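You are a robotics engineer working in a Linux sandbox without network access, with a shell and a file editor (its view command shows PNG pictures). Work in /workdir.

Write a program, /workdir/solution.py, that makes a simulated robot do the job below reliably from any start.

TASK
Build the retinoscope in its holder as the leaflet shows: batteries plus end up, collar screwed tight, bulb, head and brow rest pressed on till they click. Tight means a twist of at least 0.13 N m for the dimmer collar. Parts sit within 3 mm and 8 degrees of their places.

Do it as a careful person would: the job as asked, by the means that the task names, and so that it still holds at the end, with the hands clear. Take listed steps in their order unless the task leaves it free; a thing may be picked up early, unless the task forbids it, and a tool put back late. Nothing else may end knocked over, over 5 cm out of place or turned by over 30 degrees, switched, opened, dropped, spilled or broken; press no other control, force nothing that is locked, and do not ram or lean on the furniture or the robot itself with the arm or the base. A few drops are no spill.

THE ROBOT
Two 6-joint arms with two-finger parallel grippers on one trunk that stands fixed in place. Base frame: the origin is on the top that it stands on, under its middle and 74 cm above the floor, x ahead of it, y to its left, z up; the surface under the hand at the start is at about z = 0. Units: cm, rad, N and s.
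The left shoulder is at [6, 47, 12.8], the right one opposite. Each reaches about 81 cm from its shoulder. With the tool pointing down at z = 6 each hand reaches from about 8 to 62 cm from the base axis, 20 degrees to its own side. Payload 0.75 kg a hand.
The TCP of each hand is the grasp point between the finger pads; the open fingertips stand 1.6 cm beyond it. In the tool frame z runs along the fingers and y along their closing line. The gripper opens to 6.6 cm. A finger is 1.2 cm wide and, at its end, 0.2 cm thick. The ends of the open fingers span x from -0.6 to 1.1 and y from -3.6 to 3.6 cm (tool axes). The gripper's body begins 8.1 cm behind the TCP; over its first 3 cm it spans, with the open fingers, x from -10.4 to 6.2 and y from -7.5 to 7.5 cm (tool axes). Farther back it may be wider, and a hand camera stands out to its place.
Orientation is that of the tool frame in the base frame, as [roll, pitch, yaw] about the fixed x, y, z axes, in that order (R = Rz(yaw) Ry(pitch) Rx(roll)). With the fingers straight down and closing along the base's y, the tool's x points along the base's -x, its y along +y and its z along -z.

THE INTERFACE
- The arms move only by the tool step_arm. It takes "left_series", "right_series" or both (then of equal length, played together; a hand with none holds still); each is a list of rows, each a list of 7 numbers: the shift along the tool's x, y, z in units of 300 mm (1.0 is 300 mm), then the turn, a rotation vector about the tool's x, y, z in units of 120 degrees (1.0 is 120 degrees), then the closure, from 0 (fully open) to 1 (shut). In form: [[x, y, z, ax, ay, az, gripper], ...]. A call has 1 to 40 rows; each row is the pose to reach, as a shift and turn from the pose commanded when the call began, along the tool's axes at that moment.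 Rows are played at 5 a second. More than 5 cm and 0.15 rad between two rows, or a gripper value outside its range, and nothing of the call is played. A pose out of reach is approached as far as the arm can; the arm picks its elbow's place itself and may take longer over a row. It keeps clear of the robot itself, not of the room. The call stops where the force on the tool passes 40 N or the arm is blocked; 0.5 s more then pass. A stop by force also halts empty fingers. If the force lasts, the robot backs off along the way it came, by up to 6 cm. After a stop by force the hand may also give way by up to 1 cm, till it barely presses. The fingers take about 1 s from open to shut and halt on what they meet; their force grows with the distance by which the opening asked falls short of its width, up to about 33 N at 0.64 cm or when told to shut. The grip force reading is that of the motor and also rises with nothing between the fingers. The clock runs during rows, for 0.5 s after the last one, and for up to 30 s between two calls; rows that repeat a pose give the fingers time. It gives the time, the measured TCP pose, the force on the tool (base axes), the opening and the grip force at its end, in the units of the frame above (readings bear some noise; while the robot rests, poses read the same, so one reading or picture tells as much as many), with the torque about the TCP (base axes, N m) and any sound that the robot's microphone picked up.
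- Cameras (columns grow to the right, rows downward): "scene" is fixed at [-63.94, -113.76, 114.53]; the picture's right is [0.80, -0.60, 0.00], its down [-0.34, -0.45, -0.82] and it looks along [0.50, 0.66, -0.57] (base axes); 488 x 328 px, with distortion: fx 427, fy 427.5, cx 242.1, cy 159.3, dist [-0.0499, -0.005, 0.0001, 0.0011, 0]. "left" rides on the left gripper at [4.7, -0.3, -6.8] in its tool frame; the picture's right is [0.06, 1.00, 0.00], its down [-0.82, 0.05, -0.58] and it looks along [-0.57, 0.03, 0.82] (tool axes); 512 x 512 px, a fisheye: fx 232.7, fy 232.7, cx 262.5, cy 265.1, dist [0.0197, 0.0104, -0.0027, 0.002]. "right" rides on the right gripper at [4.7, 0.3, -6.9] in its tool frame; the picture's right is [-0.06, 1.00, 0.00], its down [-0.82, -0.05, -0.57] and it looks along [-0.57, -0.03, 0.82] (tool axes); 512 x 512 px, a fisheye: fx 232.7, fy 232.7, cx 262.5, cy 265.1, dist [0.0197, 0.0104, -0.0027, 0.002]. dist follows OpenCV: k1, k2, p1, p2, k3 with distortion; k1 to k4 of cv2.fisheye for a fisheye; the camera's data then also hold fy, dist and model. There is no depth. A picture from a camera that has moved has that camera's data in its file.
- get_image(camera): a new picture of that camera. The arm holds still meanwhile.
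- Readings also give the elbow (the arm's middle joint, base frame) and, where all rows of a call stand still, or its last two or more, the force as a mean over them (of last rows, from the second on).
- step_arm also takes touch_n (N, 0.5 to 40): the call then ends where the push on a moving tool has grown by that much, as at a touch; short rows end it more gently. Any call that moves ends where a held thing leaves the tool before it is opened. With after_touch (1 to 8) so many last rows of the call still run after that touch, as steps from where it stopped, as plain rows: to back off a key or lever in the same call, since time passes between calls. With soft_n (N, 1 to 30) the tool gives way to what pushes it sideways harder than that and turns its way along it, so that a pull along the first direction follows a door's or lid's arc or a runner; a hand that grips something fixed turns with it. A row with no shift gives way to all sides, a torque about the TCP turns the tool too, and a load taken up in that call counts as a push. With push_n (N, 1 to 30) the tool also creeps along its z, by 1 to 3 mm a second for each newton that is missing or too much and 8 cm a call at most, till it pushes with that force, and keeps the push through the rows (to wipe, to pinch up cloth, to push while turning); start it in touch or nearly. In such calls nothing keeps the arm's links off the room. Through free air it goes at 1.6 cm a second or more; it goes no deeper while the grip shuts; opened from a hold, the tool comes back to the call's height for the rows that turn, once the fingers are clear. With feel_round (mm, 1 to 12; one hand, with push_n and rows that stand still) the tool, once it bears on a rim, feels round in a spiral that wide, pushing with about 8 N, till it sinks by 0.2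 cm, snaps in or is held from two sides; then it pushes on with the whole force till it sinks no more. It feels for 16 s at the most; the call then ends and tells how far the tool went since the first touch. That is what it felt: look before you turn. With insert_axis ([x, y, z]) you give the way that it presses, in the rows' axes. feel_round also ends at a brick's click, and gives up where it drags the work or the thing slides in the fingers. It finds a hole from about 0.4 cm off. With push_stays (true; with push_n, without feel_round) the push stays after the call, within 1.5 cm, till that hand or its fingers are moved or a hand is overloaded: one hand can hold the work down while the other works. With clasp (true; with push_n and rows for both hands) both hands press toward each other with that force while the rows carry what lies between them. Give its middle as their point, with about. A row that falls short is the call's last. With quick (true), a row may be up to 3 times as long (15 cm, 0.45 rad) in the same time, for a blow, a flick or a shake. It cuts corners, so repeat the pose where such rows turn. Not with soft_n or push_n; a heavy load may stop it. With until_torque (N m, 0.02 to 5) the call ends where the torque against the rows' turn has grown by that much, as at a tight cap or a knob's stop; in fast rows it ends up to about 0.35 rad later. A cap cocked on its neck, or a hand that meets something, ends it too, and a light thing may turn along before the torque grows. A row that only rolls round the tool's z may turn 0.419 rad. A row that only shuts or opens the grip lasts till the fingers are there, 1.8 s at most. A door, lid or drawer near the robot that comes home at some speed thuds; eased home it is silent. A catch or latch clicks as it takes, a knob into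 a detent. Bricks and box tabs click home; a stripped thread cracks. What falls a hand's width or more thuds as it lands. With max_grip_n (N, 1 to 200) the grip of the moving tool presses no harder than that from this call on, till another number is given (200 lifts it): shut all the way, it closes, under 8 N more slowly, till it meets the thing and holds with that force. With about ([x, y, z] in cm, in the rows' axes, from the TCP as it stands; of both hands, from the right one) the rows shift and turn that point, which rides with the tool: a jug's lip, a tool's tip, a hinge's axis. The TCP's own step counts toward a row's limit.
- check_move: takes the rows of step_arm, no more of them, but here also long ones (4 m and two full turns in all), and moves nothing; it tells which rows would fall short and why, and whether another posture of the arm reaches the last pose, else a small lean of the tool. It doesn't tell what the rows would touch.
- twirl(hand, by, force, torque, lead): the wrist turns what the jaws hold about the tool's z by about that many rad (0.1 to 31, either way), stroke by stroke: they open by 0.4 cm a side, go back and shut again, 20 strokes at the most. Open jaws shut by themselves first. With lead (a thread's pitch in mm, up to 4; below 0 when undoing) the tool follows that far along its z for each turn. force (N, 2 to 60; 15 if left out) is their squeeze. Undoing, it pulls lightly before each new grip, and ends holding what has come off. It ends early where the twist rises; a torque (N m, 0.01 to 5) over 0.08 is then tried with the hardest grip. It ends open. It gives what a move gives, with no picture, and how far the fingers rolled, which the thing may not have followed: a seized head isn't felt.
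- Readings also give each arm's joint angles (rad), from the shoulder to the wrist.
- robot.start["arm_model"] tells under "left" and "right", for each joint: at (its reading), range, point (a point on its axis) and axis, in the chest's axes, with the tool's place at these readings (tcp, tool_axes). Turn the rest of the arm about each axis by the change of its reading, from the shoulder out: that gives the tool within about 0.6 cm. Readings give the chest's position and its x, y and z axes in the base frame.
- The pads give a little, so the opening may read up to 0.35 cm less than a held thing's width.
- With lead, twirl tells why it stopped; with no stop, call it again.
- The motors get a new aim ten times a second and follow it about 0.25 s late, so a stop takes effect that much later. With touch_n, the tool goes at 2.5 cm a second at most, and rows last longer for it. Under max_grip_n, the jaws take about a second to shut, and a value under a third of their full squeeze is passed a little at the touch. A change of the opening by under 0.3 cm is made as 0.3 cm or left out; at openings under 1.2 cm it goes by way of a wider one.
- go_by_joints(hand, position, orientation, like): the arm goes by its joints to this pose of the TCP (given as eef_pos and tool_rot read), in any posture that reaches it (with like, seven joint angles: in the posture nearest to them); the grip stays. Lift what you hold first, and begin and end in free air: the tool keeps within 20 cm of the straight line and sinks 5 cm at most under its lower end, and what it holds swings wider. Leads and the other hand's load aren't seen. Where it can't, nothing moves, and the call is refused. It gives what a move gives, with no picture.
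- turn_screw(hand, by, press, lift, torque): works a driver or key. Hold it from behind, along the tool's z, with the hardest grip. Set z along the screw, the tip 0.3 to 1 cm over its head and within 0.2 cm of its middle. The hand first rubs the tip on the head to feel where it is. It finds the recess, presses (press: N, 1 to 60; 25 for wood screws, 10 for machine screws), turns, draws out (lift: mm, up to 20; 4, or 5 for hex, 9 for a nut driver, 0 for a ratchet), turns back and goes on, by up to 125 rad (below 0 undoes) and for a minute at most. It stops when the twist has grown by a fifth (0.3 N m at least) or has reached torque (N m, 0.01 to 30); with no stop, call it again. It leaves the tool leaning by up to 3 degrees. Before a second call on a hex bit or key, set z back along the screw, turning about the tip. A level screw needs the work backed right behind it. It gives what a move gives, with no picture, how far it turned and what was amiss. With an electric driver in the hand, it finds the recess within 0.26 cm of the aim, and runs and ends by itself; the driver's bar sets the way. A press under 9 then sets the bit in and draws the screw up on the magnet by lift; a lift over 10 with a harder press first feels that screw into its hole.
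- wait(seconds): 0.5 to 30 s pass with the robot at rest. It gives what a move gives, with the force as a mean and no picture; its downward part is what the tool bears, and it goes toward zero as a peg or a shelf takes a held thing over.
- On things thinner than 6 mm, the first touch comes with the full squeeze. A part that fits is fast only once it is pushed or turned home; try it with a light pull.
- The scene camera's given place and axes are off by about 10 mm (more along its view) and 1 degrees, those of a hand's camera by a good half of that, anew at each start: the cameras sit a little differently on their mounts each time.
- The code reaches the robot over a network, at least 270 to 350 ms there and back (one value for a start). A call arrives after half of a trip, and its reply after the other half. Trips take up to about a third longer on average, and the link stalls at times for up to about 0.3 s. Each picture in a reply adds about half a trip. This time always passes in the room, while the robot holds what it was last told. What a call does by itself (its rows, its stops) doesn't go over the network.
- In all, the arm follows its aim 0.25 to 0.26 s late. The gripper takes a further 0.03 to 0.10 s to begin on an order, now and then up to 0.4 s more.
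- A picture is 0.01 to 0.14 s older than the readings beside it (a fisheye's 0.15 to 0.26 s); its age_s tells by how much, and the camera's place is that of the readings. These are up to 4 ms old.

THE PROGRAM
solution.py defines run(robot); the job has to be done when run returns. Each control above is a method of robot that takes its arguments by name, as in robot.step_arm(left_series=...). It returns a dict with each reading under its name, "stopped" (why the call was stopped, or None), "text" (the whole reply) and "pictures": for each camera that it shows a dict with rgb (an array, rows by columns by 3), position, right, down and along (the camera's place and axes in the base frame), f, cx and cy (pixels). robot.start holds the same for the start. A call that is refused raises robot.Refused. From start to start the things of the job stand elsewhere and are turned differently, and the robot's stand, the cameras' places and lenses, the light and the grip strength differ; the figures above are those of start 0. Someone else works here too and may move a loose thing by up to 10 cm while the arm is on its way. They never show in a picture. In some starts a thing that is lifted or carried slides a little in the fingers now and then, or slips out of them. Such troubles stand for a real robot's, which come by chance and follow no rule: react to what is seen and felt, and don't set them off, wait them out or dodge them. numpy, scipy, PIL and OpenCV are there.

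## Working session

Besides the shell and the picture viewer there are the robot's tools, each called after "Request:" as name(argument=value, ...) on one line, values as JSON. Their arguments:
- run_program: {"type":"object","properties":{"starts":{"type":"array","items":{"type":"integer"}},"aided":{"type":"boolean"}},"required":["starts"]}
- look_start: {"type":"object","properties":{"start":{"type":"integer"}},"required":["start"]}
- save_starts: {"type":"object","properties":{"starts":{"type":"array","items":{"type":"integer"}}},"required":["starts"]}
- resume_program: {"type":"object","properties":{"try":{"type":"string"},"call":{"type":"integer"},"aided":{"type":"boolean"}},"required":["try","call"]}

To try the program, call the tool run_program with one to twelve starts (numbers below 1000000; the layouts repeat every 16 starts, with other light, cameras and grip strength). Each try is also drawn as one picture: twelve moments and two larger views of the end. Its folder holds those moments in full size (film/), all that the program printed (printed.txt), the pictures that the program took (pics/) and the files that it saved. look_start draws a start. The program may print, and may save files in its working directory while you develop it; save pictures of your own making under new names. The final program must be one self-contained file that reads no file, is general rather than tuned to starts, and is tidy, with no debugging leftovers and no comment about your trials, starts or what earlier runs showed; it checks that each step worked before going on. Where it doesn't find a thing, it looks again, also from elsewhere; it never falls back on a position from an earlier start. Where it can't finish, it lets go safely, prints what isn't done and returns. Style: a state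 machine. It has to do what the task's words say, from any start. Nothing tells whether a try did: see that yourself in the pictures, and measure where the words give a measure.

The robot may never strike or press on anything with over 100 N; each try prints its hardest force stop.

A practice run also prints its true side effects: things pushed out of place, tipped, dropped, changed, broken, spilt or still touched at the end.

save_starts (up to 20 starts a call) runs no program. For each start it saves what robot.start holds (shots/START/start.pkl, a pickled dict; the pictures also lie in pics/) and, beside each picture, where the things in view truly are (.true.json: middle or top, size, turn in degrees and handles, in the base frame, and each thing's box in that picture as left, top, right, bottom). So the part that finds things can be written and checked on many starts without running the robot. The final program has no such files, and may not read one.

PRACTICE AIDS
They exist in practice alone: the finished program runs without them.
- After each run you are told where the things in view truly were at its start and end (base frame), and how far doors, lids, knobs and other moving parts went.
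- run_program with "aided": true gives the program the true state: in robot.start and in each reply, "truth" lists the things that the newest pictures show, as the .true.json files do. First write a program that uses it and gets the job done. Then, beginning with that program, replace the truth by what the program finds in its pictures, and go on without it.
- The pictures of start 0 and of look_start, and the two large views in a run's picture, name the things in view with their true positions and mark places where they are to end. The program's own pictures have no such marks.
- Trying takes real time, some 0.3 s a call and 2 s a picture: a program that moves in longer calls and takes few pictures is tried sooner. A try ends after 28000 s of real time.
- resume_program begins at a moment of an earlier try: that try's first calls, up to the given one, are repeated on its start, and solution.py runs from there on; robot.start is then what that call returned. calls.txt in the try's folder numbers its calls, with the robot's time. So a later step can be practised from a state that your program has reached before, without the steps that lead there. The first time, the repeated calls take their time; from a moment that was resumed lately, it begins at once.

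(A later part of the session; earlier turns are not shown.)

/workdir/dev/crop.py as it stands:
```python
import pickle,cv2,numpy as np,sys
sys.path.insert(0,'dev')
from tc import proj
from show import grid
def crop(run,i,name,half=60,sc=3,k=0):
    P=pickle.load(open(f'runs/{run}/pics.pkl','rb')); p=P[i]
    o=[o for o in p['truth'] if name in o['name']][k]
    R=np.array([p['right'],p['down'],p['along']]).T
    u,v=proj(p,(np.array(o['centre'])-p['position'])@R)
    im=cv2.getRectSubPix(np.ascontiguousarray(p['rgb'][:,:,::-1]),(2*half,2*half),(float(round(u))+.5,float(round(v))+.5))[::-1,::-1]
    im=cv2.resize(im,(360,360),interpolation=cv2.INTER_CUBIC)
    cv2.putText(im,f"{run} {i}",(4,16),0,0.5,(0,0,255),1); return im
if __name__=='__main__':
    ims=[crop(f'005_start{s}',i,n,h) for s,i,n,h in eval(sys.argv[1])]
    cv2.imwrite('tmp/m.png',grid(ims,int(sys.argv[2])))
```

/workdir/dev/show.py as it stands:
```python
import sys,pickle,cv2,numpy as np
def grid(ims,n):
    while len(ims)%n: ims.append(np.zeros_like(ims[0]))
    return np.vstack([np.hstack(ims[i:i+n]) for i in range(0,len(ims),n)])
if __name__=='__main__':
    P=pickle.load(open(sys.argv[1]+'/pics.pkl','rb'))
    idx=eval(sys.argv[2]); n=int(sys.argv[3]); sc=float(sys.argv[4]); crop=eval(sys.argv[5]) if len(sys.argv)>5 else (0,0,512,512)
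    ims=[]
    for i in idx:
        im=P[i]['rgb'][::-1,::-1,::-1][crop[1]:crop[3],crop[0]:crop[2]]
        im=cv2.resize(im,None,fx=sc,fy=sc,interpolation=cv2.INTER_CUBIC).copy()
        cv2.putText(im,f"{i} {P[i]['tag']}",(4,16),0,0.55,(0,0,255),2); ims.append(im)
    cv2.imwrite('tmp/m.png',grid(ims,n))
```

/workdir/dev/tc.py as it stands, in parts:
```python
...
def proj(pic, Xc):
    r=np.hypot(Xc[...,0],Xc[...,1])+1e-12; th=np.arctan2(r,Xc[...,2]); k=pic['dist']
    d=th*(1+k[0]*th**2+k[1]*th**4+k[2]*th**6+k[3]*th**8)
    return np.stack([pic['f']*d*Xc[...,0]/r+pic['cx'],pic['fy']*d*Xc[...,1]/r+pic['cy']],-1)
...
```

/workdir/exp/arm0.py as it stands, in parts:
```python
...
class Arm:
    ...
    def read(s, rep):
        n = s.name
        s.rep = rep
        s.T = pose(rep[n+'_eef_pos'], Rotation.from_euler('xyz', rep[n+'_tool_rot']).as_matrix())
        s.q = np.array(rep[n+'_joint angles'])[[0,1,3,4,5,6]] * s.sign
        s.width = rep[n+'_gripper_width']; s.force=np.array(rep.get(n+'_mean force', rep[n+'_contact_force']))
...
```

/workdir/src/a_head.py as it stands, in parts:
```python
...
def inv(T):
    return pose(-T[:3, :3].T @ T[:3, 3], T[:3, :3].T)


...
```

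Request:
run_program(starts=[8], aided=true)

```text
start 8: the program ran to its end; ended at 160 s after 90 calls; force stops 0; side effects: none; picture: runs/006_start8/film.png
truly, at the start (base frame, cm): handle holder middle [21.6, 6.7, 1.7], turned -109.0 degrees; retinoscope handle middle [28.8, -0.5, 1.6], turned 156.0 degrees; battery middle [4.8, -23.4, 3.3], turned -180.0 degrees; battery middle [12.1, -28.3, 1.3], turned -180.0 degrees; focusing sleeve middle [11.3, -8.0, 2.3], turned -11.0 degrees; dimmer collar middle [16.2, -10.9, 2.3], turned 87.0 degrees; retinoscope bulb middle [5.9, -15.1, 1.4], turned -23.0 degrees; retinoscope head middle [17.9, -20.7, 2.0], turned 165.0 degrees; brow rest middle [9.5, -16.2, 1.5], turned 72.0 degrees; orange t-shirt middle [30.2, 48.7, 2.8], its own corners (two of the hem, then the upper outer ends) [[23.9, 50.5, 0.2], [26.7, 41.8, 0.2], [29.8, 39.1, 0.1], [25.8, 56.9, 0.1]], the middle of its top edge [40.1, 46.6, 0.2], 20% lying open
truly, at the end (base frame, cm): handle holder middle [21.6, 6.7, 1.7], turned -109.0 degrees; retinoscope handle middle [28.8, -0.5, 1.6], turned 156.0 degrees; battery middle [4.8, -23.4, 3.3], turned -180.0 degrees; battery middle [12.1, -28.3, 1.3], turned -180.0 degrees; focusing sleeve middle [11.3, -8.0, 2.3], turned -11.0 degrees; dimmer collar middle [16.2, -10.9, 2.3], turned 87.0 degrees; retinoscope bulb middle [5.9, -15.1, 1.4], turned -23.0 degrees; retinoscope head middle [17.9, -20.7, 2.0], turned 165.0 degrees; brow rest middle [9.5, -16.2, 1.5], turned 72.0 degrees; retinoscope board middle [14.2, -14.7, 1.4], turned -90.0 degrees; orange t-shirt middle [30.2, 48.7, 2.8], its own corners (two of the hem, then the upper outer ends) [[23.9, 50.5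, 0.2], [26.7, 41.8, 0.2], [29.8, 39.1, 0.1], [25.8, 56.9, 0.1]], the middle of its top edge [40.1, 46.6, 0.2], 20% lying open; retinoscope leaflet middle [51.9, -0.3, 13.3], turned -83.0 degrees
0 6.59
0.25 5.0
0.5 3.31
0.75 1.6
0.9 0.61
1 0.0
STOP None (np.float64(2.8829325347638637), np.float64(3.8563942659263275)) 0]]
STOP None (np.float64(2.926619209941737), np.float64(3.0990391000441133)) 0]]
STOP None (np.float64(2.6661207774592657), np.float64(2.1889994759074547)) 0]]
```

```bash
cd /workdir; cat runs/006_start8/printed.txt | cut -c1-200; python3 dev/show.py runs/006_start8 "[6,8,10,12,13,15]" 3 1.1
```

```text
0 6.59
0.25 5.0
0.5 3.31
0.75 1.6
0.9 0.61
1 0.0
STOP None (np.float64(2.8829325347638637), np.float64(3.8563942659263275)) 0]]
STOP None (np.float64(2.926619209941737), np.float64(3.0990391000441133)) 0]]
STOP None (np.float64(2.6661207774592657), np.float64(2.1889994759074547)) 0]]
```

View /workdir/tmp/m.png

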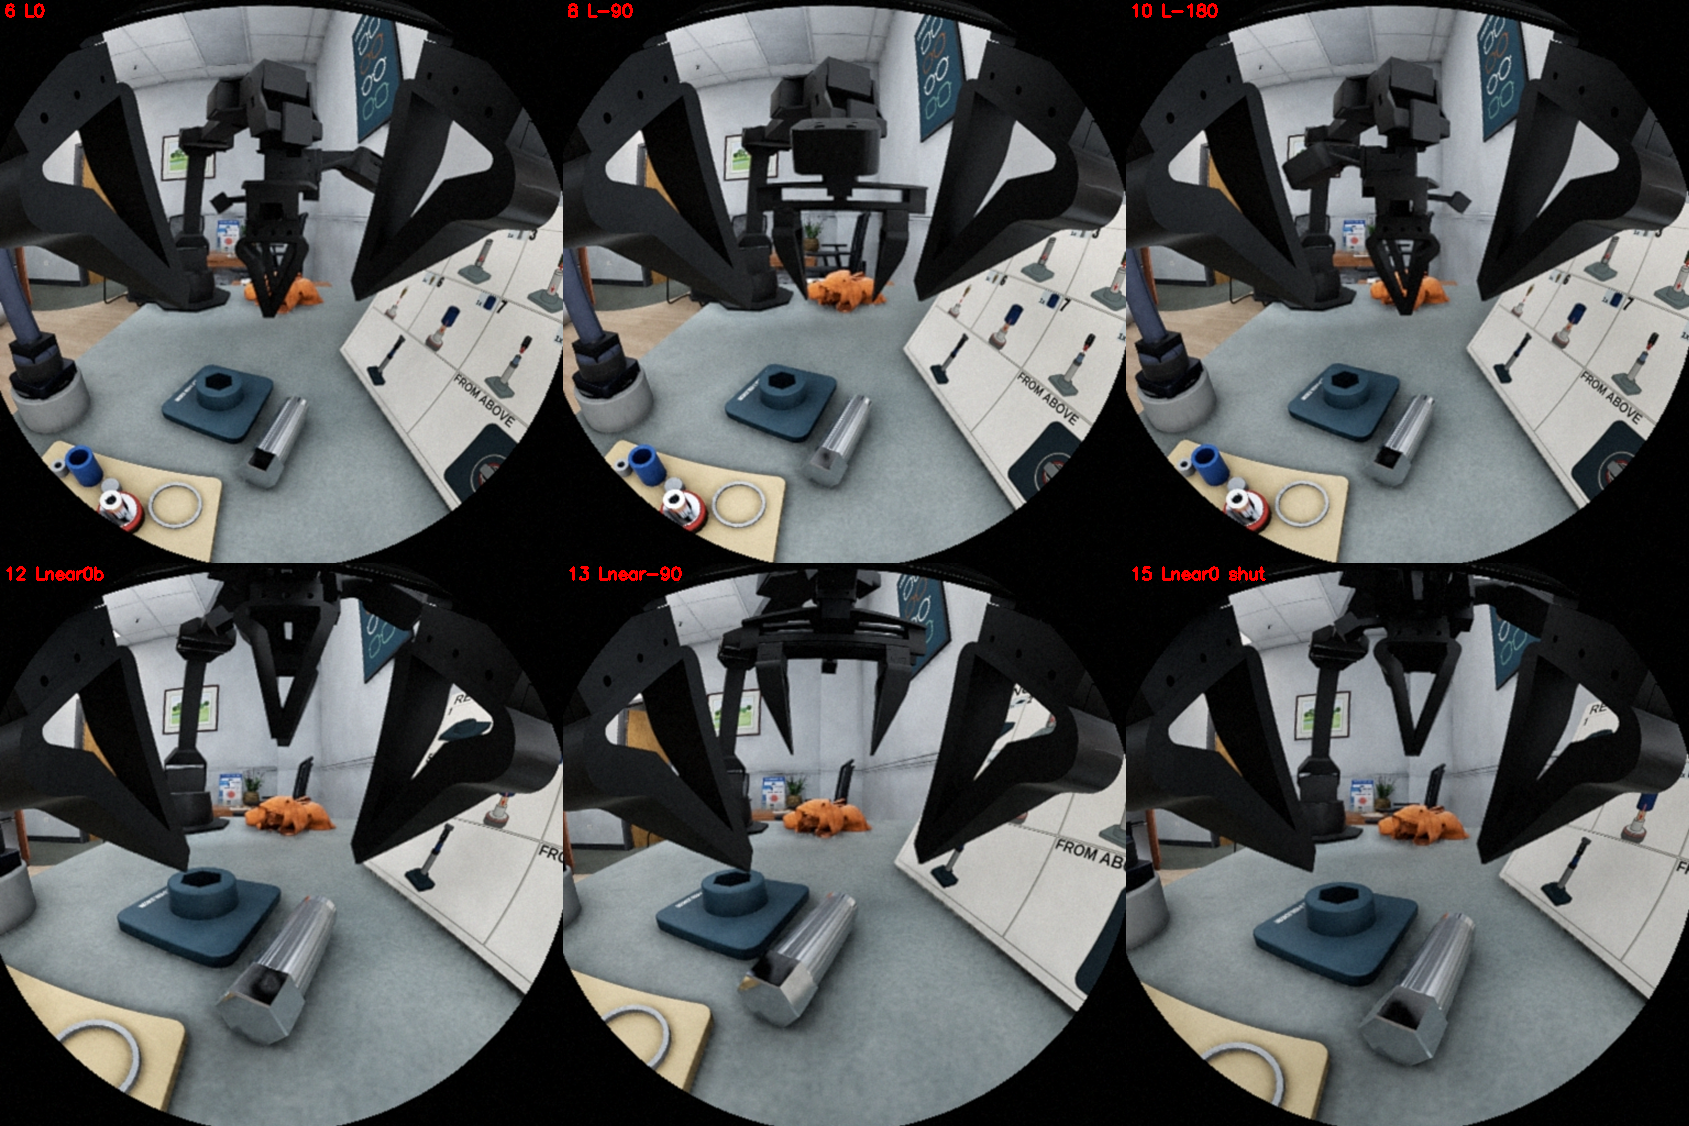

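```bash
cd /workdir; python3 -c "
import sys; sys.path.insert(0,'dev')
from crop import *
P=pickle.load(open('runs/006_start8/pics.pkl','rb'))
ims=[]
for i in range(16,len(P)):
    n={'sleeve':'sleeve','collar':'collar','e bulb':'bulb','e head':'head','w rest':'brow'}[P[i]['tag']]
    ims.append(crop('006_start8',i,n,75 if n=='head' else 50))
cv2.imwrite('tmp/m.png',grid(ims,5))
"
```

```text
(no output)
```

View /workdir/tmp/m.png

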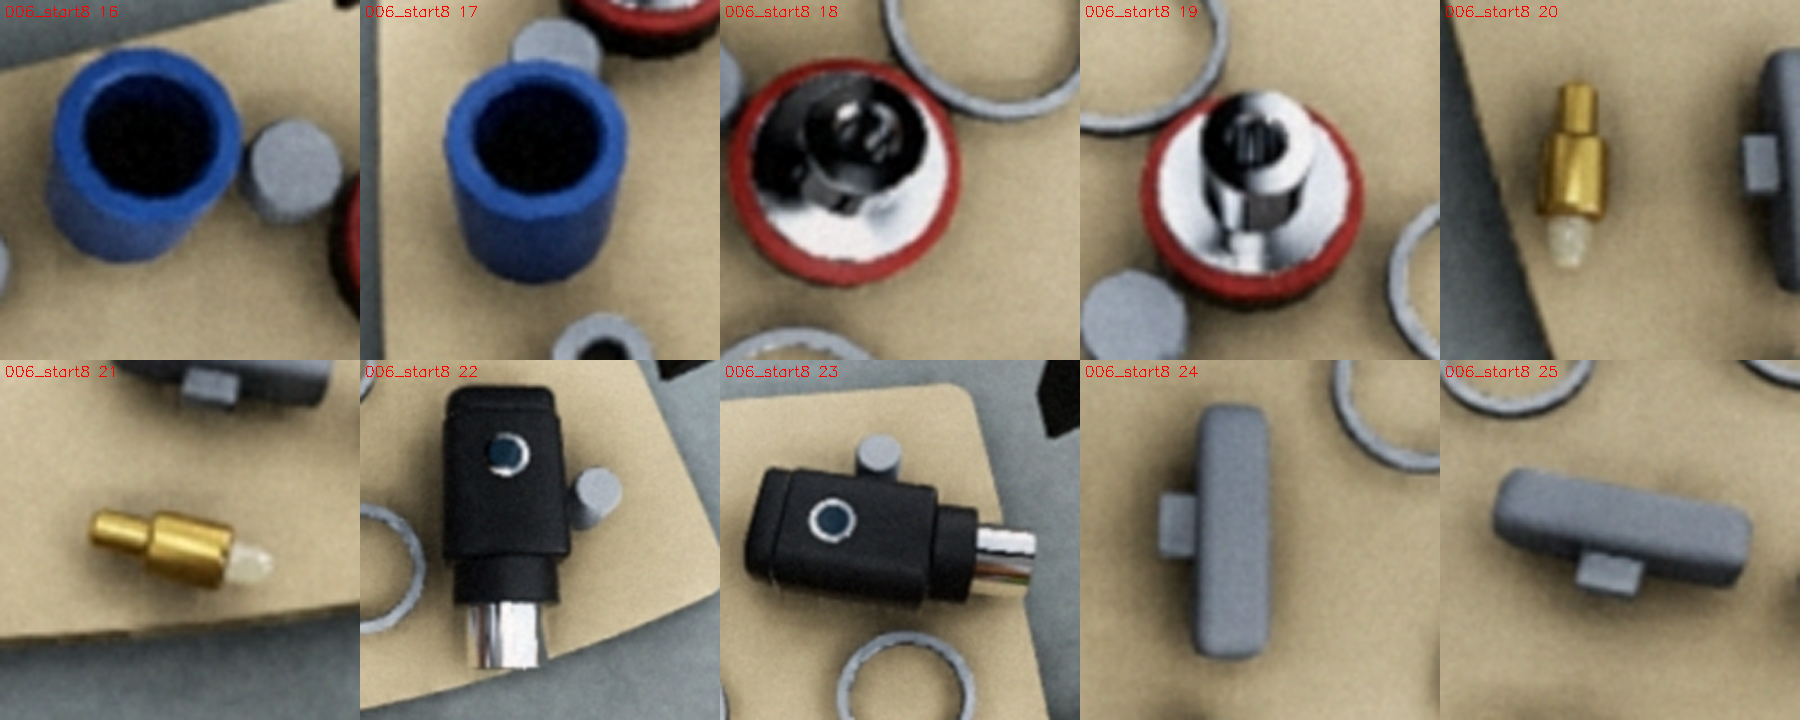

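```bash
cd /workdir; python3 -c "
import pickle,numpy as np,cv2,sys
sys.path.insert(0,'dev')
from tc import proj
for s in (0,1,2,4,5,6,8,9,13):
    P=pickle.load(open(f'runs/005_start{s}/pics.pkl','rb'))
    out=[]
    for i in (0,1,4,5,7,9):
        p=P[i]; R=np.array([p['right'],p['down'],p['along']]).T
        g=np.array([[x,y,0] for x in range(0,36) for y in range(-35,30)],float)
        X=(g-p['position'])@R; uv=proj(p,X); ok=(np.hypot(uv[:,0]-256,uv[:,1]-256)<230)&(uv[:,1]<220)
        c=p['rgb'][uv[ok,1].astype(int),uv[ok,0].astype(int)].astype(float)
        c=c[(c.max(1)-c.min(1)<0.25*c.max(1))&(c[:,1]>60)]
        out.append(str(np.median(c,0).astype(int)))
    print(s,' '.join(out),p['f'],p['cx'],p['cy'],p['dist'], (np.linalg.inv(p['tool'])@np.r_[p['position'],1])[:3].round(2))
"

```

```text
0 [152 167 171] [154 168 173] [158 166 167] [146 154 155] [135 141 141] [149 157 158] 232.7 262.5 265.1 [ 0.0197  0.0104 -0.0027  0.002 ] [ 4.73  0.32 -6.79]
1 [148 154 152] [134 139 138] [156 170 168] [153 167 164] [149 162 156] [159 174 171] 232.7 262.5 265.1 [ 0.0197  0.0104 -0.0027  0.002 ] [ 4.76  0.28 -6.77]
2 [140 151 154] [153 165 168] [140 153 153] [145 159 154] [154 168 167] [151 166 168] 232.7 262.5 265.1 [ 0.0197  0.0104 -0.0027  0.002 ] [ 4.72  0.33 -6.75]
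4 [111 121 124] [119 130 132] [143 150 148] [143 149 147] [142 150 149] [133 140 139] 232.7 262.5 265.1 [ 0.0197  0.0104 -0.0027  0.002 ] [ 4.71  0.26 -6.74]
5 [142 151 152] [158 168 169] [141 150 150] [140 150 151] [127 136 136] [133 143 143] 232.7 262.5 265.1 [ 0.0197  0.0104 -0.0027  0.002 ] [ 4.65  0.34 -6.78]
6 [122 134 140] [120 132 138] [138 148 149] [139 150 150] [135 146 145] [136 147 146] 232.7 262.5 265.1 [ 0.0197  0.0104 -0.0027  0.002 ] [ 4.67  0.21 -6.77]
8 [141 140 135] [140 138 133] [138 146 146] [149 158 159] [133 142 141] [151 161 161] 232.7 262.5 265.1 [ 0.0197  0.0104 -0.0027  0.002 ] [ 4.66  0.31 -6.77]
9 [152 166 172] [158 173 178] [150 166 166] [130 144 145] [155 170 165] [145 160 161] 232.7 262.5 265.1 [ 0.0197  0.0104 -0.0027  0.002 ] [ 4.64  0.23 -6.75]
13 [128 146 152] [129 148 154] [160 175 175] [163 178 174] [135 148 148] [145 159 159] 232.7 262.5 265.1 [ 0.0197  0.0104 -0.0027  0.002 ] [ 4.78  0.27 -6.77]
```

```bash
cd /workdir; cat > src/a_head.py <<'EOF'
import numpy as np
import cv2
from scipy.spatial import ConvexHull
from scipy.spatial.transform import Rotation

EX, EY, EZ = np.eye(3)


# ---------------------------------------------------------------- geometry

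def unit(v):
    v = np.asarray(v, float)
    return v / (np.linalg.norm(v, axis=-1, keepdims=True) + 1e-12)


def turn(vector):
    return cv2.Rodrigues(np.array(vector, float))[0]


def turn_vector(R):
    return Rotation.from_matrix(R).as_rotvec()


def about(axis, degrees):
    return turn(unit(axis) * np.radians(degrees))


def angle(a, b):
    return np.degrees(np.arccos(np.clip(unit(a) @ unit(b), -1, 1)))


def heading_of(v):
    return np.degrees(np.arctan2(v[1], v[0]))


def wrap(degrees, period=360):
    return (degrees + period / 2) % period - period / 2


def swing(a, b):
    """The shortest rotation that takes direction a to direction b."""
    return about(np.cross(a, b) + 1e-9 * EX, angle(a, b))


def pose(p=(0, 0, 0), R=np.eye(3)):
    T = np.eye(4)
    T[:3, :3], T[:3, 3] = R, p
    return T


def inv(T):
    return pose(-T[:3, :3].T @ T[:3, 3], T[:3, :3].T)


def carry(T, points):
    return np.asarray(points) @ T[:3, :3].T + T[:3, 3]


def shifted(T, d):
    return pose(T[:3, 3] + d, T[:3, :3])


def turned(T, R, point):
    """T turned by R about a point."""
    return pose(point + R @ (T[:3, 3] - point), R @ T[:3, :3])


def gap(A, B):
    """Distance (cm) and angle (degrees) between two poses."""
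    return (np.linalg.norm(A[:3, 3] - B[:3, 3]),
            np.degrees(np.linalg.norm(turn_vector(A[:3, :3].T @ B[:3, :3]))))


def blend(A, B, s):
    w = turn_vector(A[:3, :3].T @ B[:3, :3])
    return pose(A[:3, 3] + s * (B[:3, 3] - A[:3, 3]), A[:3, :3] @ turn(s * w))


def tool_axes(heading, lean=0.0):
    """Fingers down, the camera looking toward heading, the fingers leaning that way."""
    return about(EZ, heading) @ about(EY, 180 - lean)
EOF
cat > src/b_shapes.py <<'EOF'


# ---------------------------------------------------------------- shapes

def circle(r, n=28):
    a = (np.arange(n) + 0.5) * 2 * np.pi / n
    return r * (1 + (np.pi / n) ** 2 / 3) * np.c_[np.cos(a), np.sin(a)]


def hexagon(flats):
    a = np.radians(30 + 60 * np.arange(6))
    return flats / np.sqrt(3) * np.c_[np.cos(a), np.sin(a)]


def oblong(w, d, r=0.0, r_left=None):
    """A rectangle with rounded corners; those at -x may have a radius of their own."""
    points = []
    for k, (sx, sy) in enumerate(((1, 1), (-1, 1), (-1, -1), (1, -1))):
        c = r if sx > 0 or r_left is None else r_left
        a = np.radians(90 * k + np.linspace(0, 90, 5 if c else 1))
        points.append(np.c_[sx * (w / 2 - c) + c * np.cos(a), sy * (d / 2 - c) + c * np.sin(a)])
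    return np.vstack(points)


def layer(outline, z):
    return np.c_[outline, np.full(len(outline), float(z))]


def prism(outline, z0, z1):
    return np.vstack([layer(outline, z0), layer(outline, z1)])


def disc(r, z0, z1):
    return prism(circle(r, 28 if r > 0.7 else 16), z0, z1)


class Solid:
    """A convex piece of a thing, with the paint of its faces and points along its edges."""

    def __init__(self, points, paint, top=None, spacing=0.3):
        hull = ConvexHull(points)
        self.corners = np.asarray(points, float)[hull.vertices]
        planes, face = np.unique(hull.equations.round(5), axis=0, return_inverse=True)
        self.normals, self.offsets = planes[:, :3], -planes[:, 3]
        self.paints = np.array([PAINT[top if top and n[2] > 0.95 else paint] for n in self.normals])
        self.middle = self.corners.mean(0)
        self.radius = np.linalg.norm(self.corners - self.middle, axis=1).max()
        edges = []
        for i, (corners, others) in enumerate(zip(hull.simplices, hull.neighbors)):
            for k, j in enumerate(others):
                if i < j and self.normals[face[i]] @ self.normals[face[j]] < 0.9999:
                    a, b = hull.points[np.delete(corners, k)]
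                    length = np.linalg.norm(b - a)
                    n = max(1, round(length / spacing))
                    edges += [np.r_[a + (b - a) * (m + 0.5) / n, unit(b - a), length / n, face[i], face[j]]
                              for m in range(n) if length > 0.04]
        edges = np.array(edges)
        self.points, self.tangents, self.lengths = edges[:, :3], edges[:, 3:6], edges[:, 6]
        self.sides = edges[:, 7:].astype(int)
        self.painted = self.paints[self.sides[:, 0]] != self.paints[self.sides[:, 1]]

    def outline(self, eye):
        """Which edge points can show as edges from eye."""
        front = (self.normals @ eye > self.offsets)[self.sides]
        return (front[:, 0] != front[:, 1]) | (front[:, 0] & self.painted)

    def cast(self, eye, rays):
        """The rays that hit, how far along, and the paint there."""
        to = self.middle - eye
        near = np.flatnonzero((rays @ to) ** 2 > to @ to - self.radius ** 2)
        rate = rays[near] @ self.normals.T
        t = (self.offsets - self.normals @ eye) / np.where(abs(rate) < 1e-9, 1e-9, rate)
        entry = np.where(rate <= -1e-9, t, -np.inf)
        face, t_in = entry.argmax(1), entry.max(1)
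        hit = (t_in < np.where(rate > -1e-9, t, np.inf).min(1)) & (t_in > 0)
        return near[hit], t_in[hit], self.paints[face[hit]]

    def distance(self, points):
        """About how far the points lie outside."""
        return (points @ self.normals.T - self.offsets).max(-1)


class Body:
    """A rigid thing: its solids and where it is believed to be."""

    def __init__(self, kind, T=None, solids=None):
        self.kind, self.T = kind, T
        self.solids = SHAPES[kind] if solids is None else solids
        self.corners = np.vstack([s.corners for s in self.solids])
        self.middle = (self.corners.min(0) + self.corners.max(0)) / 2
        self.radius = np.linalg.norm(self.corners - self.middle, axis=1).max()

    @property
    def centre(self):
        return carry(self.T, self.middle)

    @property
    def axis(self):
        return self.T[:3, 2]

    def distance(self, points):
        local = carry(inv(self.T), points)
        return np.min([s.distance(local) for s in self.solids], axis=0)


PAINT = {name: i for i, name in enumerate(
    'room table wood rim teal slate hole chrome green yellow white blue red black brass glass grey steel hand'.split())}


def on_face(points, y, z):
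    """Points made along z, set on the face that looks along y."""
    return np.c_[points[:, 0], y + np.sign(y) * points[:, 2], z + points[:, 1]]


def at(points, x, y):
    return points + [x, y, 0]


def softened(w, d, r, r_left, z0, z1, bevel):
    inner = oblong(w - 2 * bevel, d - 2 * bevel, r - bevel, r_left - bevel)
    return np.vstack([prism(inner, z0, z1), prism(oblong(w, d, r, r_left), z0 + bevel, z1 - bevel)])


def seat_ring(r, x, y):
    return [Solid(at(disc(r + 0.3, 0.8, 1.1), x, y), 'steel'), Solid(at(disc(r, 1.1, 1.105), x, y), 'wood')]


SHAPES = {
    'holder': [Solid(prism(oblong(12, 11, 1.2), 0, 1.0), 'slate', 'teal', 0.5),
               Solid(disc(2.7, 1.0, 3.4), 'slate', 'teal'),
               Solid(prism(hexagon(3.3), 3.4, 3.405), 'hole')],
    'board': [Solid(prism(oblong(19, 19, 1.0), 0, 0.8), 'rim', 'wood', 0.6),
              *seat_ring(1.95, -6, 6), *seat_ring(1.4, 0, 0), *seat_ring(1.4, 6, 0),
              Solid(at(disc(0.8, 0.8, 1.6), -6, 0), 'steel'), Solid(at(disc(0.7, 0.8, 1.7), -6, -6), 'steel'),
              Solid(at(disc(1.3, 0.8, 1.3), 0, 6), 'steel'), Solid(at(disc(0.55, 0.8, 2.8), 6, 6), 'steel'),
              Solid(at(prism(oblong(1.6, 1.0), 0.8, 1.4), 5.5, -6), 'steel')],
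    'handle': [Solid(prism(hexagon(3.2), 0, 2.0), 'chrome'), Solid(disc(1.6, 2.0, 10.8), 'chrome'),
               Solid(disc(1.38, 10.8, 10.805), 'hole')],
    'battery': [Solid(disc(1.3, 0, 3.4), 'green'), Solid(disc(1.3, 3.4, 4.85), 'yellow', 'white'),
                Solid(disc(1.25, -0.005, 0), 'white')],
    'collar': [Solid(disc(1.9, 0, 0.9), 'black'), Solid(disc(1.9, 0.9, 1.3), 'red'),
               Solid(np.vstack([layer(circle(1.65), 1.3), layer(circle(0.85), 1.7)]), 'chrome'),
               Solid(disc(0.85, 1.7, 3.0), 'chrome')],
    'bulb': [Solid(disc(0.33, 0, 1.0), 'brass'), Solid(disc(0.58, 1.0, 2.4), 'brass'),
             Solid(np.vstack([disc(0.37, 2.4, 2.9), layer(circle(0.17, 16), 3.2)]), 'glass')],
    'sleeve': [Solid(disc(1.4, 0, 3.0), 'blue')],
    'head': [Solid(disc(0.9, 0, 1.5), 'chrome'), Solid(disc(1.2, 1.5, 2.5), 'black'),
             Solid(prism(oblong(3.0, 2.4, 0.6), 2.5, 6.1), 'black'),
             Solid(prism(oblong(2.8, 2.2, 0.6), 6.1, 6.8), 'black'),
             Solid(on_face(disc(0.5, 0, 0.05), 1.2, 4.9), 'chrome'),
             Solid(on_face(disc(1.0, 0, 0.1), -1.2, 4.9), 'chrome')],
    'brow rest': [Solid(prism(oblong(1.1, 0.5), 0, 0.6), 'steel'),
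                  Solid(softened(4.4, 1.4, 0.6, 0.3, 0.6, 1.8, 0.12), 'grey')],
}

FINGER = np.array([[-0.45, 0, 1.6], [0.45, 0, 1.6], [-0.45, 0.2, 1.6], [0.45, 0.2, 1.6],
                   [-2.8, 0.4, -5.0], [2.8, 0.4, -5.0], [-2.8, 2.4, -5.0], [2.8, 2.4, -5.0]])
FINGERS = [Solid(FINGER * [1, side, 1], 'hand') for side in (1, -1)]
EOF
cat > src/c_sight.py <<'EOF'


# ---------------------------------------------------------------- sight

class View:
    """A picture of a hand's fisheye and the pose T of that camera."""

    def __init__(self, picture):
        self.f = np.array([picture['f'], picture['fy']], float)
        self.c = np.array([picture['cx'], picture['cy']], float)
        self.k = np.array(picture['dist'], float)
        axes = Rotation.from_matrix(np.array([picture['right'], picture['down'], picture['along']]).T)
        self.read = pose(picture['position'], axes.as_matrix())
        self.T = self.read.copy()
        self.rgb = cv2.GaussianBlur(picture['rgb'].astype(np.float32), (0, 0), 0.7)
        self.angles = np.linspace(0, 1.7, 1000)
        self.radii = self.bend(self.angles)

    def bend(self, a):
        b = a * a
        return a * (1 + b * (self.k[0] + b * (self.k[1] + b * (self.k[2] + b * self.k[3]))))

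    def lens(self, X):
        r = np.hypot(X[..., 0], X[..., 1]) + 1e-9
        return self.c + self.f * X[..., :2] * (self.bend(np.minimum(np.arctan2(r, X[..., 2]), 1.7)) / r)[..., None]

    def project(self, points):
        return self.lens((points - self.T[:3, 3]) @ self.T[:3, :3])

    def rays(self, pixels):
        m = (pixels - self.c) / self.f
        r = np.linalg.norm(m, axis=-1) + 1e-9
        a = np.interp(r, self.radii, self.angles)
        return np.concatenate([m * (np.sin(a) / r)[..., None], np.cos(a)[..., None]], -1) @ self.T[:3, :3].T

    def inside(self, pixels, margin=6):
        size = np.array(self.rgb.shape[1::-1])
        return ((pixels > margin) & (pixels < size - 1 - margin)).all(-1) & \
            (np.linalg.norm(pixels - size / 2, axis=-1) < 0.5 * size[0] - margin)

    def sample(self, image, pixels):
        grid = pixels.astype(np.float32).reshape(-1, pixels.shape[-2], 2)
        return cv2.remap(image, grid, None, cv2.INTER_LINEAR, borderMode=cv2.BORDER_REPLICATE).reshape(
            pixels.shape[:-1] + image.shape[2:])

    def cast(self, rays, bodies):
        """Depth, paint and the index of the body that each ray meets first."""
        eye = self.T[:3, 3]
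        depth = eye[2] / np.maximum(-rays[:, 2], 1e-6)
        spot = eye + rays * depth[:, None]
        paint = np.where((spot[:, 0] > -4) & (spot[:, 0] < 42) & (abs(spot[:, 1]) < 38), PAINT['table'], PAINT['room'])
        owner = np.full(len(rays), -1)
        for i, body in enumerate(bodies):
            to = body.centre - eye
            near = np.flatnonzero((rays @ to) ** 2 > to @ to - body.radius ** 2)
            if len(near):
                local_eye, local = carry(inv(body.T), eye), rays[near] @ body.T[:3, :3]
                for solid in body.solids:
                    hit, t, colour = solid.cast(local_eye, local)
                    front = t < depth[near[hit]] + 0.5 * (owner[near[hit]] < 0) * t
                    hit = near[hit[front]]
                    depth[hit], paint[hit], owner[hit] = t[front], colour[front], i
        return depth, paint, owner


class Edges:
    """The edges of one body that a view should show, and where it does show them."""

    def __init__(self, view, body, scene):
        self.view, self.body = view, body
        eye = view.T[:3, 3]
        local_eye = carry(inv(body.T), eye)
        picks = [(s, s.outline(local_eye)) for s in body.solids]
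        points, tangents, lengths = (np.concatenate([getattr(s, name)[keep] for s, keep in picks])
                                     for name in ('points', 'tangents', 'lengths'))
        pixels = view.project(carry(body.T, points))
        along = (view.project(carry(body.T, points + 0.01 * tangents)) - pixels) * 100
        normals = unit(along)[:, ::-1] * [1, -1]
        keep = view.inside(pixels)
        points, pixels, normals = points[keep], pixels[keep], normals[keep]
        weights = np.minimum(np.linalg.norm(along, axis=1) * lengths / 5, 1.5)[keep]
        rays = view.rays(pixels + np.array([0, -1.0, 1.0, -3.5, 3.5])[:, None, None] * normals)
        depth, paint, owner = (a.reshape(5, -1) for a in view.cast(rays.reshape(-1, 3), scene))
        keep = (depth[0] > np.linalg.norm(carry(body.T, points) - eye, axis=1) - 0.08) | (owner[0] < 0)
        keep &= (paint[1] != paint[2]) & (owner[1:3] == scene.index(body)).any(0)
        if body.kind != 'finger':
            keep &= (paint != PAINT['hand']).all(0)
        self.points, self.pixels, self.normals = points[keep], pixels[keep], normals[keep]
        self.paints, self.weights = paint[1:3, keep], weights[keep]
        self.found = self.trust = None

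    def profiles(self, reach):
        """Offsets along the normals, and how well each looks like the edge that is wanted."""
        offsets = np.arange(-reach - 3, reach + 3.1, 0.5)
        line = self.pixels[:, None] + offsets[None, :, None] * self.normals[:, None]
        side = self.normals[:, None, ::-1] * [1.2, -1.2]
        colours = sum(self.view.sample(self.view.rgb, line + k * side) for k in (-1, 0, 1)) / 3
        slope = np.linalg.norm(colours[:, 7:-5] - colours[:, 5:-7], axis=-1)
        look = self.view.likeness(colours[:, 1:-11], colours[:, 11:-1], self.paints)
        return offsets[6:-6], slope, look

    def search(self, reach, slide=False):
        """Pick the best edge on each normal; with slide, first shift them all together."""
        if not len(self.points):
            self.found, self.trust = self.pixels, self.weights
            return
        offsets, slope, look = self.profiles(reach)
        strength = look * slope / (slope + 12)
        expected, spread = np.zeros(len(slope)), reach / 2
        if slide:
            shifts = np.mgrid[-reach:reach + 1, -reach:reach + 1].reshape(2, -1).T
            shifts = shifts[np.linalg.norm(shifts, axis=1) <= reach]
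            index = np.round((shifts @ self.normals.T + reach) * 2).astype(int)
            total = strength[np.arange(len(slope)), index] @ self.weights
            total *= 1 - 0.15 * (np.linalg.norm(shifts, axis=1) / reach) ** 2
            expected, spread = self.normals @ shifts[total.argmax()], max(2.0, reach / 4)
        peaks = (slope[:, 1:-1] >= slope[:, :-2]) & (slope[:, 1:-1] > slope[:, 2:])
        merit = peaks * strength[:, 1:-1] * np.exp(-0.5 * ((offsets[1:-1] - expected[:, None]) / spread) ** 2)
        rows, best = np.arange(len(slope)), merit.argmax(1) + 1
        a, b, c = slope[rows, best - 1], slope[rows, best], slope[rows, best + 1]
        offset = offsets[best] + 0.25 * np.clip((c - a) / np.maximum(2 * b - a - c, 1e-6), -1, 1)
        self.found = self.pixels + offset[:, None] * self.normals
        self.trust = strength[rows, best] * (merit.max(1) > 0)

    def misses(self):
        return ((self.view.project(carry(self.body.T, self.points)) - self.found) * self.normals).sum(1)

    def linearise(self):
        """Misses in pixels and their slopes by a shift and a turn of the body and of the camera."""
        world, T = carry(self.body.T, self.points), self.view.T
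        pixels = self.view.project(world)
        slope = np.stack([((self.view.project(world + 1e-3 * e) - pixels) * self.normals).sum(1) * 1e3
                          for e in (EX, EY, EZ)], 1)
        return (((pixels - self.found) * self.normals).sum(1),
                np.c_[slope, np.cross(world - self.body.centre, slope)],
                -np.c_[slope, np.cross(world - T[:3, 3], slope)])

    def agreement(self):
        """The amount of edge that was found in place, and the amount that was looked for."""
        return (self.weights * self.trust * np.exp(-0.5 * (self.misses() / 0.9) ** 2)).sum(), self.weights.sum()


def anchor(thing):
    return thing.centre if isinstance(thing, Body) else thing.T[:3, 3]


class Belief:
    """A body or a view that a fit may move, and how firmly its present pose is known (cm, degrees)."""

    def __init__(self, thing, shift, tilt):
        self.thing, self.point, self.R = thing, anchor(thing).copy(), thing.T[:3, :3].copy()
        self.firmness = np.diag(1 / np.r_[np.broadcast_to(shift, 3), np.radians(np.broadcast_to(tilt, 3))] ** 2)

    def error(self):
        return np.r_[anchor(self.thing) - self.point, turn_vector(self.thing.T[:3, :3] @ self.R.T)]

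    def step(self, d):
        self.thing.T = shifted(turned(self.thing.T, turn(d[3:]), anchor(self.thing)), d[:3])


def fit(views, bodies, scene, beliefs, reaches=(8, 4, 2)):
    """Move the believed things till the bodies' edges lie on those in the views."""
    slot = {id(b.thing): slice(6 * i, 6 * i + 6) for i, b in enumerate(beliefs)}
    groups = []
    for round_, reach in enumerate(reaches):
        groups = [Edges(v, b, scene + v.blockers) for v in views for b in bodies if id(v) in slot or id(b) in slot]
        groups = [g for g in groups if len(g.points) > 2]
        for g in groups:
            g.search(reach, slide=reach > 4)
        for tolerance in (reach, reach / 2, max(reach / 4, 0.7), max(reach / 5, 0.5)):
            H, pull = np.zeros((6 * len(beliefs),) * 2), np.zeros(6 * len(beliefs))
            for b in beliefs:
                s = slot[id(b.thing)]
                H[s, s] += b.firmness
                pull[s] += b.firmness @ b.error()
            for g in groups:
                miss, by_body, by_view = g.linearise()
                w = g.weights * g.trust / (1 + (miss / tolerance) ** 2) / (1 + tolerance ** 2 / 4)
                terms = [(slot[id(t)], J) for t, J in ((g.body, by_body), (g.view, by_view)) if id(t) in slot]
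                for s, J in terms:
                    pull[s] += J.T @ (w * miss)
                    for s2, J2 in terms:
                        H[s, s2] += J.T @ (w[:, None] * J2)
            step = -np.linalg.solve(H, pull)
            for b in beliefs:
                b.step(step[slot[id(b.thing)]])
    return groups
EOF
cat > dev/common.py <<'EOF'
import glob,pickle,sys,time,os
sys.path.insert(0,'/workdir/dev')
from show import grid
def source(parts='abc'):
    return ''.join(open(f).read() for f in sorted(glob.glob('/workdir/src/*.py')) if os.path.basename(f)[0] in parts)
def load(run): return pickle.load(open(f'/workdir/runs/{run}/pics.pkl','rb'))
def tru(p,name,k=0): return [o for o in p['truth'] if name in o['name']][k]
def overlay(view,groups,centre=None,half=256,size=512,rgb=None,found=False):
    import numpy as np,cv2
    c=np.array([255.5,255.5]) if centre is None else np.array(centre); s=size/(2*half)
    M=np.array([[-s,0,s*c[0]+size/2],[0,-s,s*c[1]+size/2]])
    im=cv2.warpAffine(np.clip(view.rgb,0,255).astype(np.uint8)[:,:,::-1].copy(),M,(size,size),flags=cv2.INTER_CUBIC)
    for g in groups:
        if g.view is view:
            X=g.points@g.body.T[:3,:3].T+g.body.T[:3,3]
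            for i,p in enumerate(view.project(X)):
                q=M@np.r_[p,1]; t=1 if g.trust is None else g.trust[i]
                cv2.circle(im,(int(q[0]*16),int(q[1]*16)),20,(0,255,0) if t>0.3 else (0,0,255),-1,cv2.LINE_AA,4)
    return im
EOF
cat > dev/t1.py <<'EOF'
from common import *
exec(source('abc'))
def like0(self,a,b,paints):
    def m(c,p):
        r,g,bl=c[...,0],c[...,1],c[...,2]
        wood=((r-bl)/(g+10)>0.12)&(g>90); teal=((bl-r)/(g+10)>0.25)&(g<130)&(g>40)
        p=p[:,None]
        return np.where(p==PAINT['wood'],wood,np.where(p==PAINT['teal'],teal,np.where(p==PAINT['table'],~wood&~teal,np.where((p==PAINT['rim'])|(p==PAINT['steel']),~wood,1))))*0.95+0.05
    return m(a,paints[0])*m(b,paints[1])
View.likeness=like0
def fingers(v,p):
    out=[]
    for s,side in zip(FINGERS,(1,-1)):
        out.append(Body('finger',v.T@inv(v.read)@p['tool']@pose([0,side*p['width']/2,0]),[s]))
    return out
def camfit(p,free=False):
    v=View(p); v.blockers=fingers(v,p)
    B=[]
    for n in ('board','holder'):
        o=tru(p,n); B.append(Body(n,pose(o['centre'][:2]+[0],about(EZ,o['yaw']))))
    bel=[Belief(v,0.6,3)]
    for r in ((20,),(10,),(5,),(3,2)):
        v.blockers=fingers(v,p); G=fit([v],B,B,bel,r)
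    return v,B,G
if __name__=='__main__':
  ims=[]
  for s in (0,1,2,4,5,6):
    P=load(f'005_start{s}')
    for i in (0,1,3,4,5,7,8,9,10):
        p=P[i]; t=time.time(); v,B,G=camfit(p)
        D=inv(v.read)@v.T; Rt=p['tool'][:3,:3]
        print(s,p['tag'],'dp(tool)',(Rt.T@(v.T[:3,3]-v.read[:3,3])).round(2),'rot(tool)',np.degrees(Rt.T@turn_vector(v.T[:3,:3]@v.read[:3,:3].T)).round(1),[np.round(g.agreement()).tolist() for g in G],round(time.time()-t,2)) if s<3 else 0
        if s==1 and i in(1,5): ims.append(overlay(v,G,size=900))
  cv2.imwrite('tmp/m.png',grid(ims,2))
EOF
python3 dev/t1.py
```

```text
0 L1 dp(tool) [-0.4  -0.17  0.34] rot(tool) [-4.3 -0.3 -2. ] [[17.0, 38.0], [63.0, 125.0]] 0.06
0 L2 dp(tool) [-0.21 -0.09  0.13] rot(tool) [-4.5  1.1 -1.4] [[45.0, 171.0], [67.0, 150.0]] 0.08
0 L3 dp(tool) [ 0.15 -0.48  0.54] rot(tool) [-2.9 -2.8 -1.4] [[66.0, 178.0], [84.0, 148.0]] 0.06
0 R1 dp(tool) [ 0.84 -0.13 -0.75] rot(tool) [-1.  -1.7 -0.1] [[110.0, 248.0], [34.0, 70.0]] 0.07
0 R2 dp(tool) [ 0.7  -0.03 -0.75] rot(tool) [-0.1 -2.   0.1] [[147.0, 312.0], [51.0, 109.0]] 0.07
0 R3 dp(tool) [ 1.29 -0.18 -0.9 ] rot(tool) [-1.7 -0.2  0.1] [[147.0, 315.0], [61.0, 118.0]] 0.07
0 R4 dp(tool) [ 1.06 -0.6  -1.07] rot(tool) [-0.4  1.6  0. ] [[179.0, 356.0]] 0.05
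0 R5 dp(tool) [ 0.78 -0.07 -0.76] rot(tool) [-1.2 -1.1  0.1] [[148.0, 301.0], [31.0, 78.0]] 0.06
0 R6 dp(tool) [ 0.55 -0.49 -0.85] rot(tool) [ 1.7 -0.9  0.1] [[165.0, 331.0], [57.0, 129.0]] 0.07
1 L1 dp(tool) [-0.31  0.2   0.24] rot(tool) [-2.4  0.7  2.8] [[24.0, 74.0], [62.0, 127.0]] 0.05
1 L2 dp(tool) [-0.21  0.32  0.96] rot(tool) [-1.6  0.7  2.8] [[79.0, 189.0], [67.0, 138.0]] 0.07
1 L3 dp(tool) [-0.17  0.28  0.82] rot(tool) [-1.5 -0.6  3. ] [[84.0, 200.0], [68.0, 131.0]] 0.06
1 R1 dp(tool) [-0.05  0.12 -1.22] rot(tool) [0.3 0.9 2.3] [[110.0, 245.0], [20.0, 37.0]] 0.07
1 R2 dp(tool) [ 0.15  0.15 -1.22] rot(tool) [-0.   1.1  2.2] [[146.0, 308.0], [60.0, 102.0]] 0.07
1 R3 dp(tool) [-0.07  0.61 -1.09] rot(tool) [ 1.7 -0.6  2.5] [[153.0, 321.0], [51.0, 93.0]] 0.07
1 R4 dp(tool) [-0.12  0.8  -1.01] rot(tool) [ 0.7 -1.4  2.1] [[191.0, 347.0]] 0.04
1 R5 dp(tool) [-0.29  0.3  -1.13] rot(tool) [0.8 1.2 2.2] [[179.0, 305.0], [29.0, 64.0]] 0.06
1 R6 dp(tool) [ 0.63  0.51 -1.11] rot(tool) [-1.3 -0.4  2.2] [[166.0, 327.0], [56.0, 109.0]] 0.07
2 L1 dp(tool) [ 0.67  0.66 -0.05] rot(tool) [-2.2  2.6  2.8] [[16.0, 41.0], [71.0, 124.0]] 0.05
2 L2 dp(tool) [-0.46  0.16 -0.19] rot(tool) [-1.9  5.1  2.4] [[54.0, 185.0], [26.0, 135.0]] 0.06
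2 L3 dp(tool) [0.36 0.78 0.06] rot(tool) [-2.6  1.2  3.1] [[66.0, 160.0], [85.0, 129.0]] 0.05
2 R1 dp(tool) [ 0.02 -0.32  0.02] rot(tool) [-1.7 -0.4 -3.9] [[115.0, 257.0], [48.0, 80.0]] 0.06
2 R2 dp(tool) [-0.1  -0.41  0.1 ] rot(tool) [-1.5 -0.9 -3.5] [[131.0, 330.0], [47.0, 95.0]] 0.06
2 R3 dp(tool) [ 0.42 -0.35 -0.07] rot(tool) [-1.2  1.  -3.3] [[155.0, 335.0], [41.0, 76.0]] 0.06
2 R4 dp(tool) [ 0.44 -0.86 -0.1 ] rot(tool) [-0.   1.3 -3.3] [[151.0, 368.0]] 0.05
2 R5 dp(tool) [-0.03 -0.38  0.1 ] rot(tool) [-1.7  0.3 -3.5] [[117.0, 291.0], [27.0, 42.0]] 0.05
2 R6 dp(tool) [-0.12 -0.94  0.13] rot(tool) [-0.  -1.3 -3.4] [[141.0, 348.0], [50.0, 100.0]] 0.06
```

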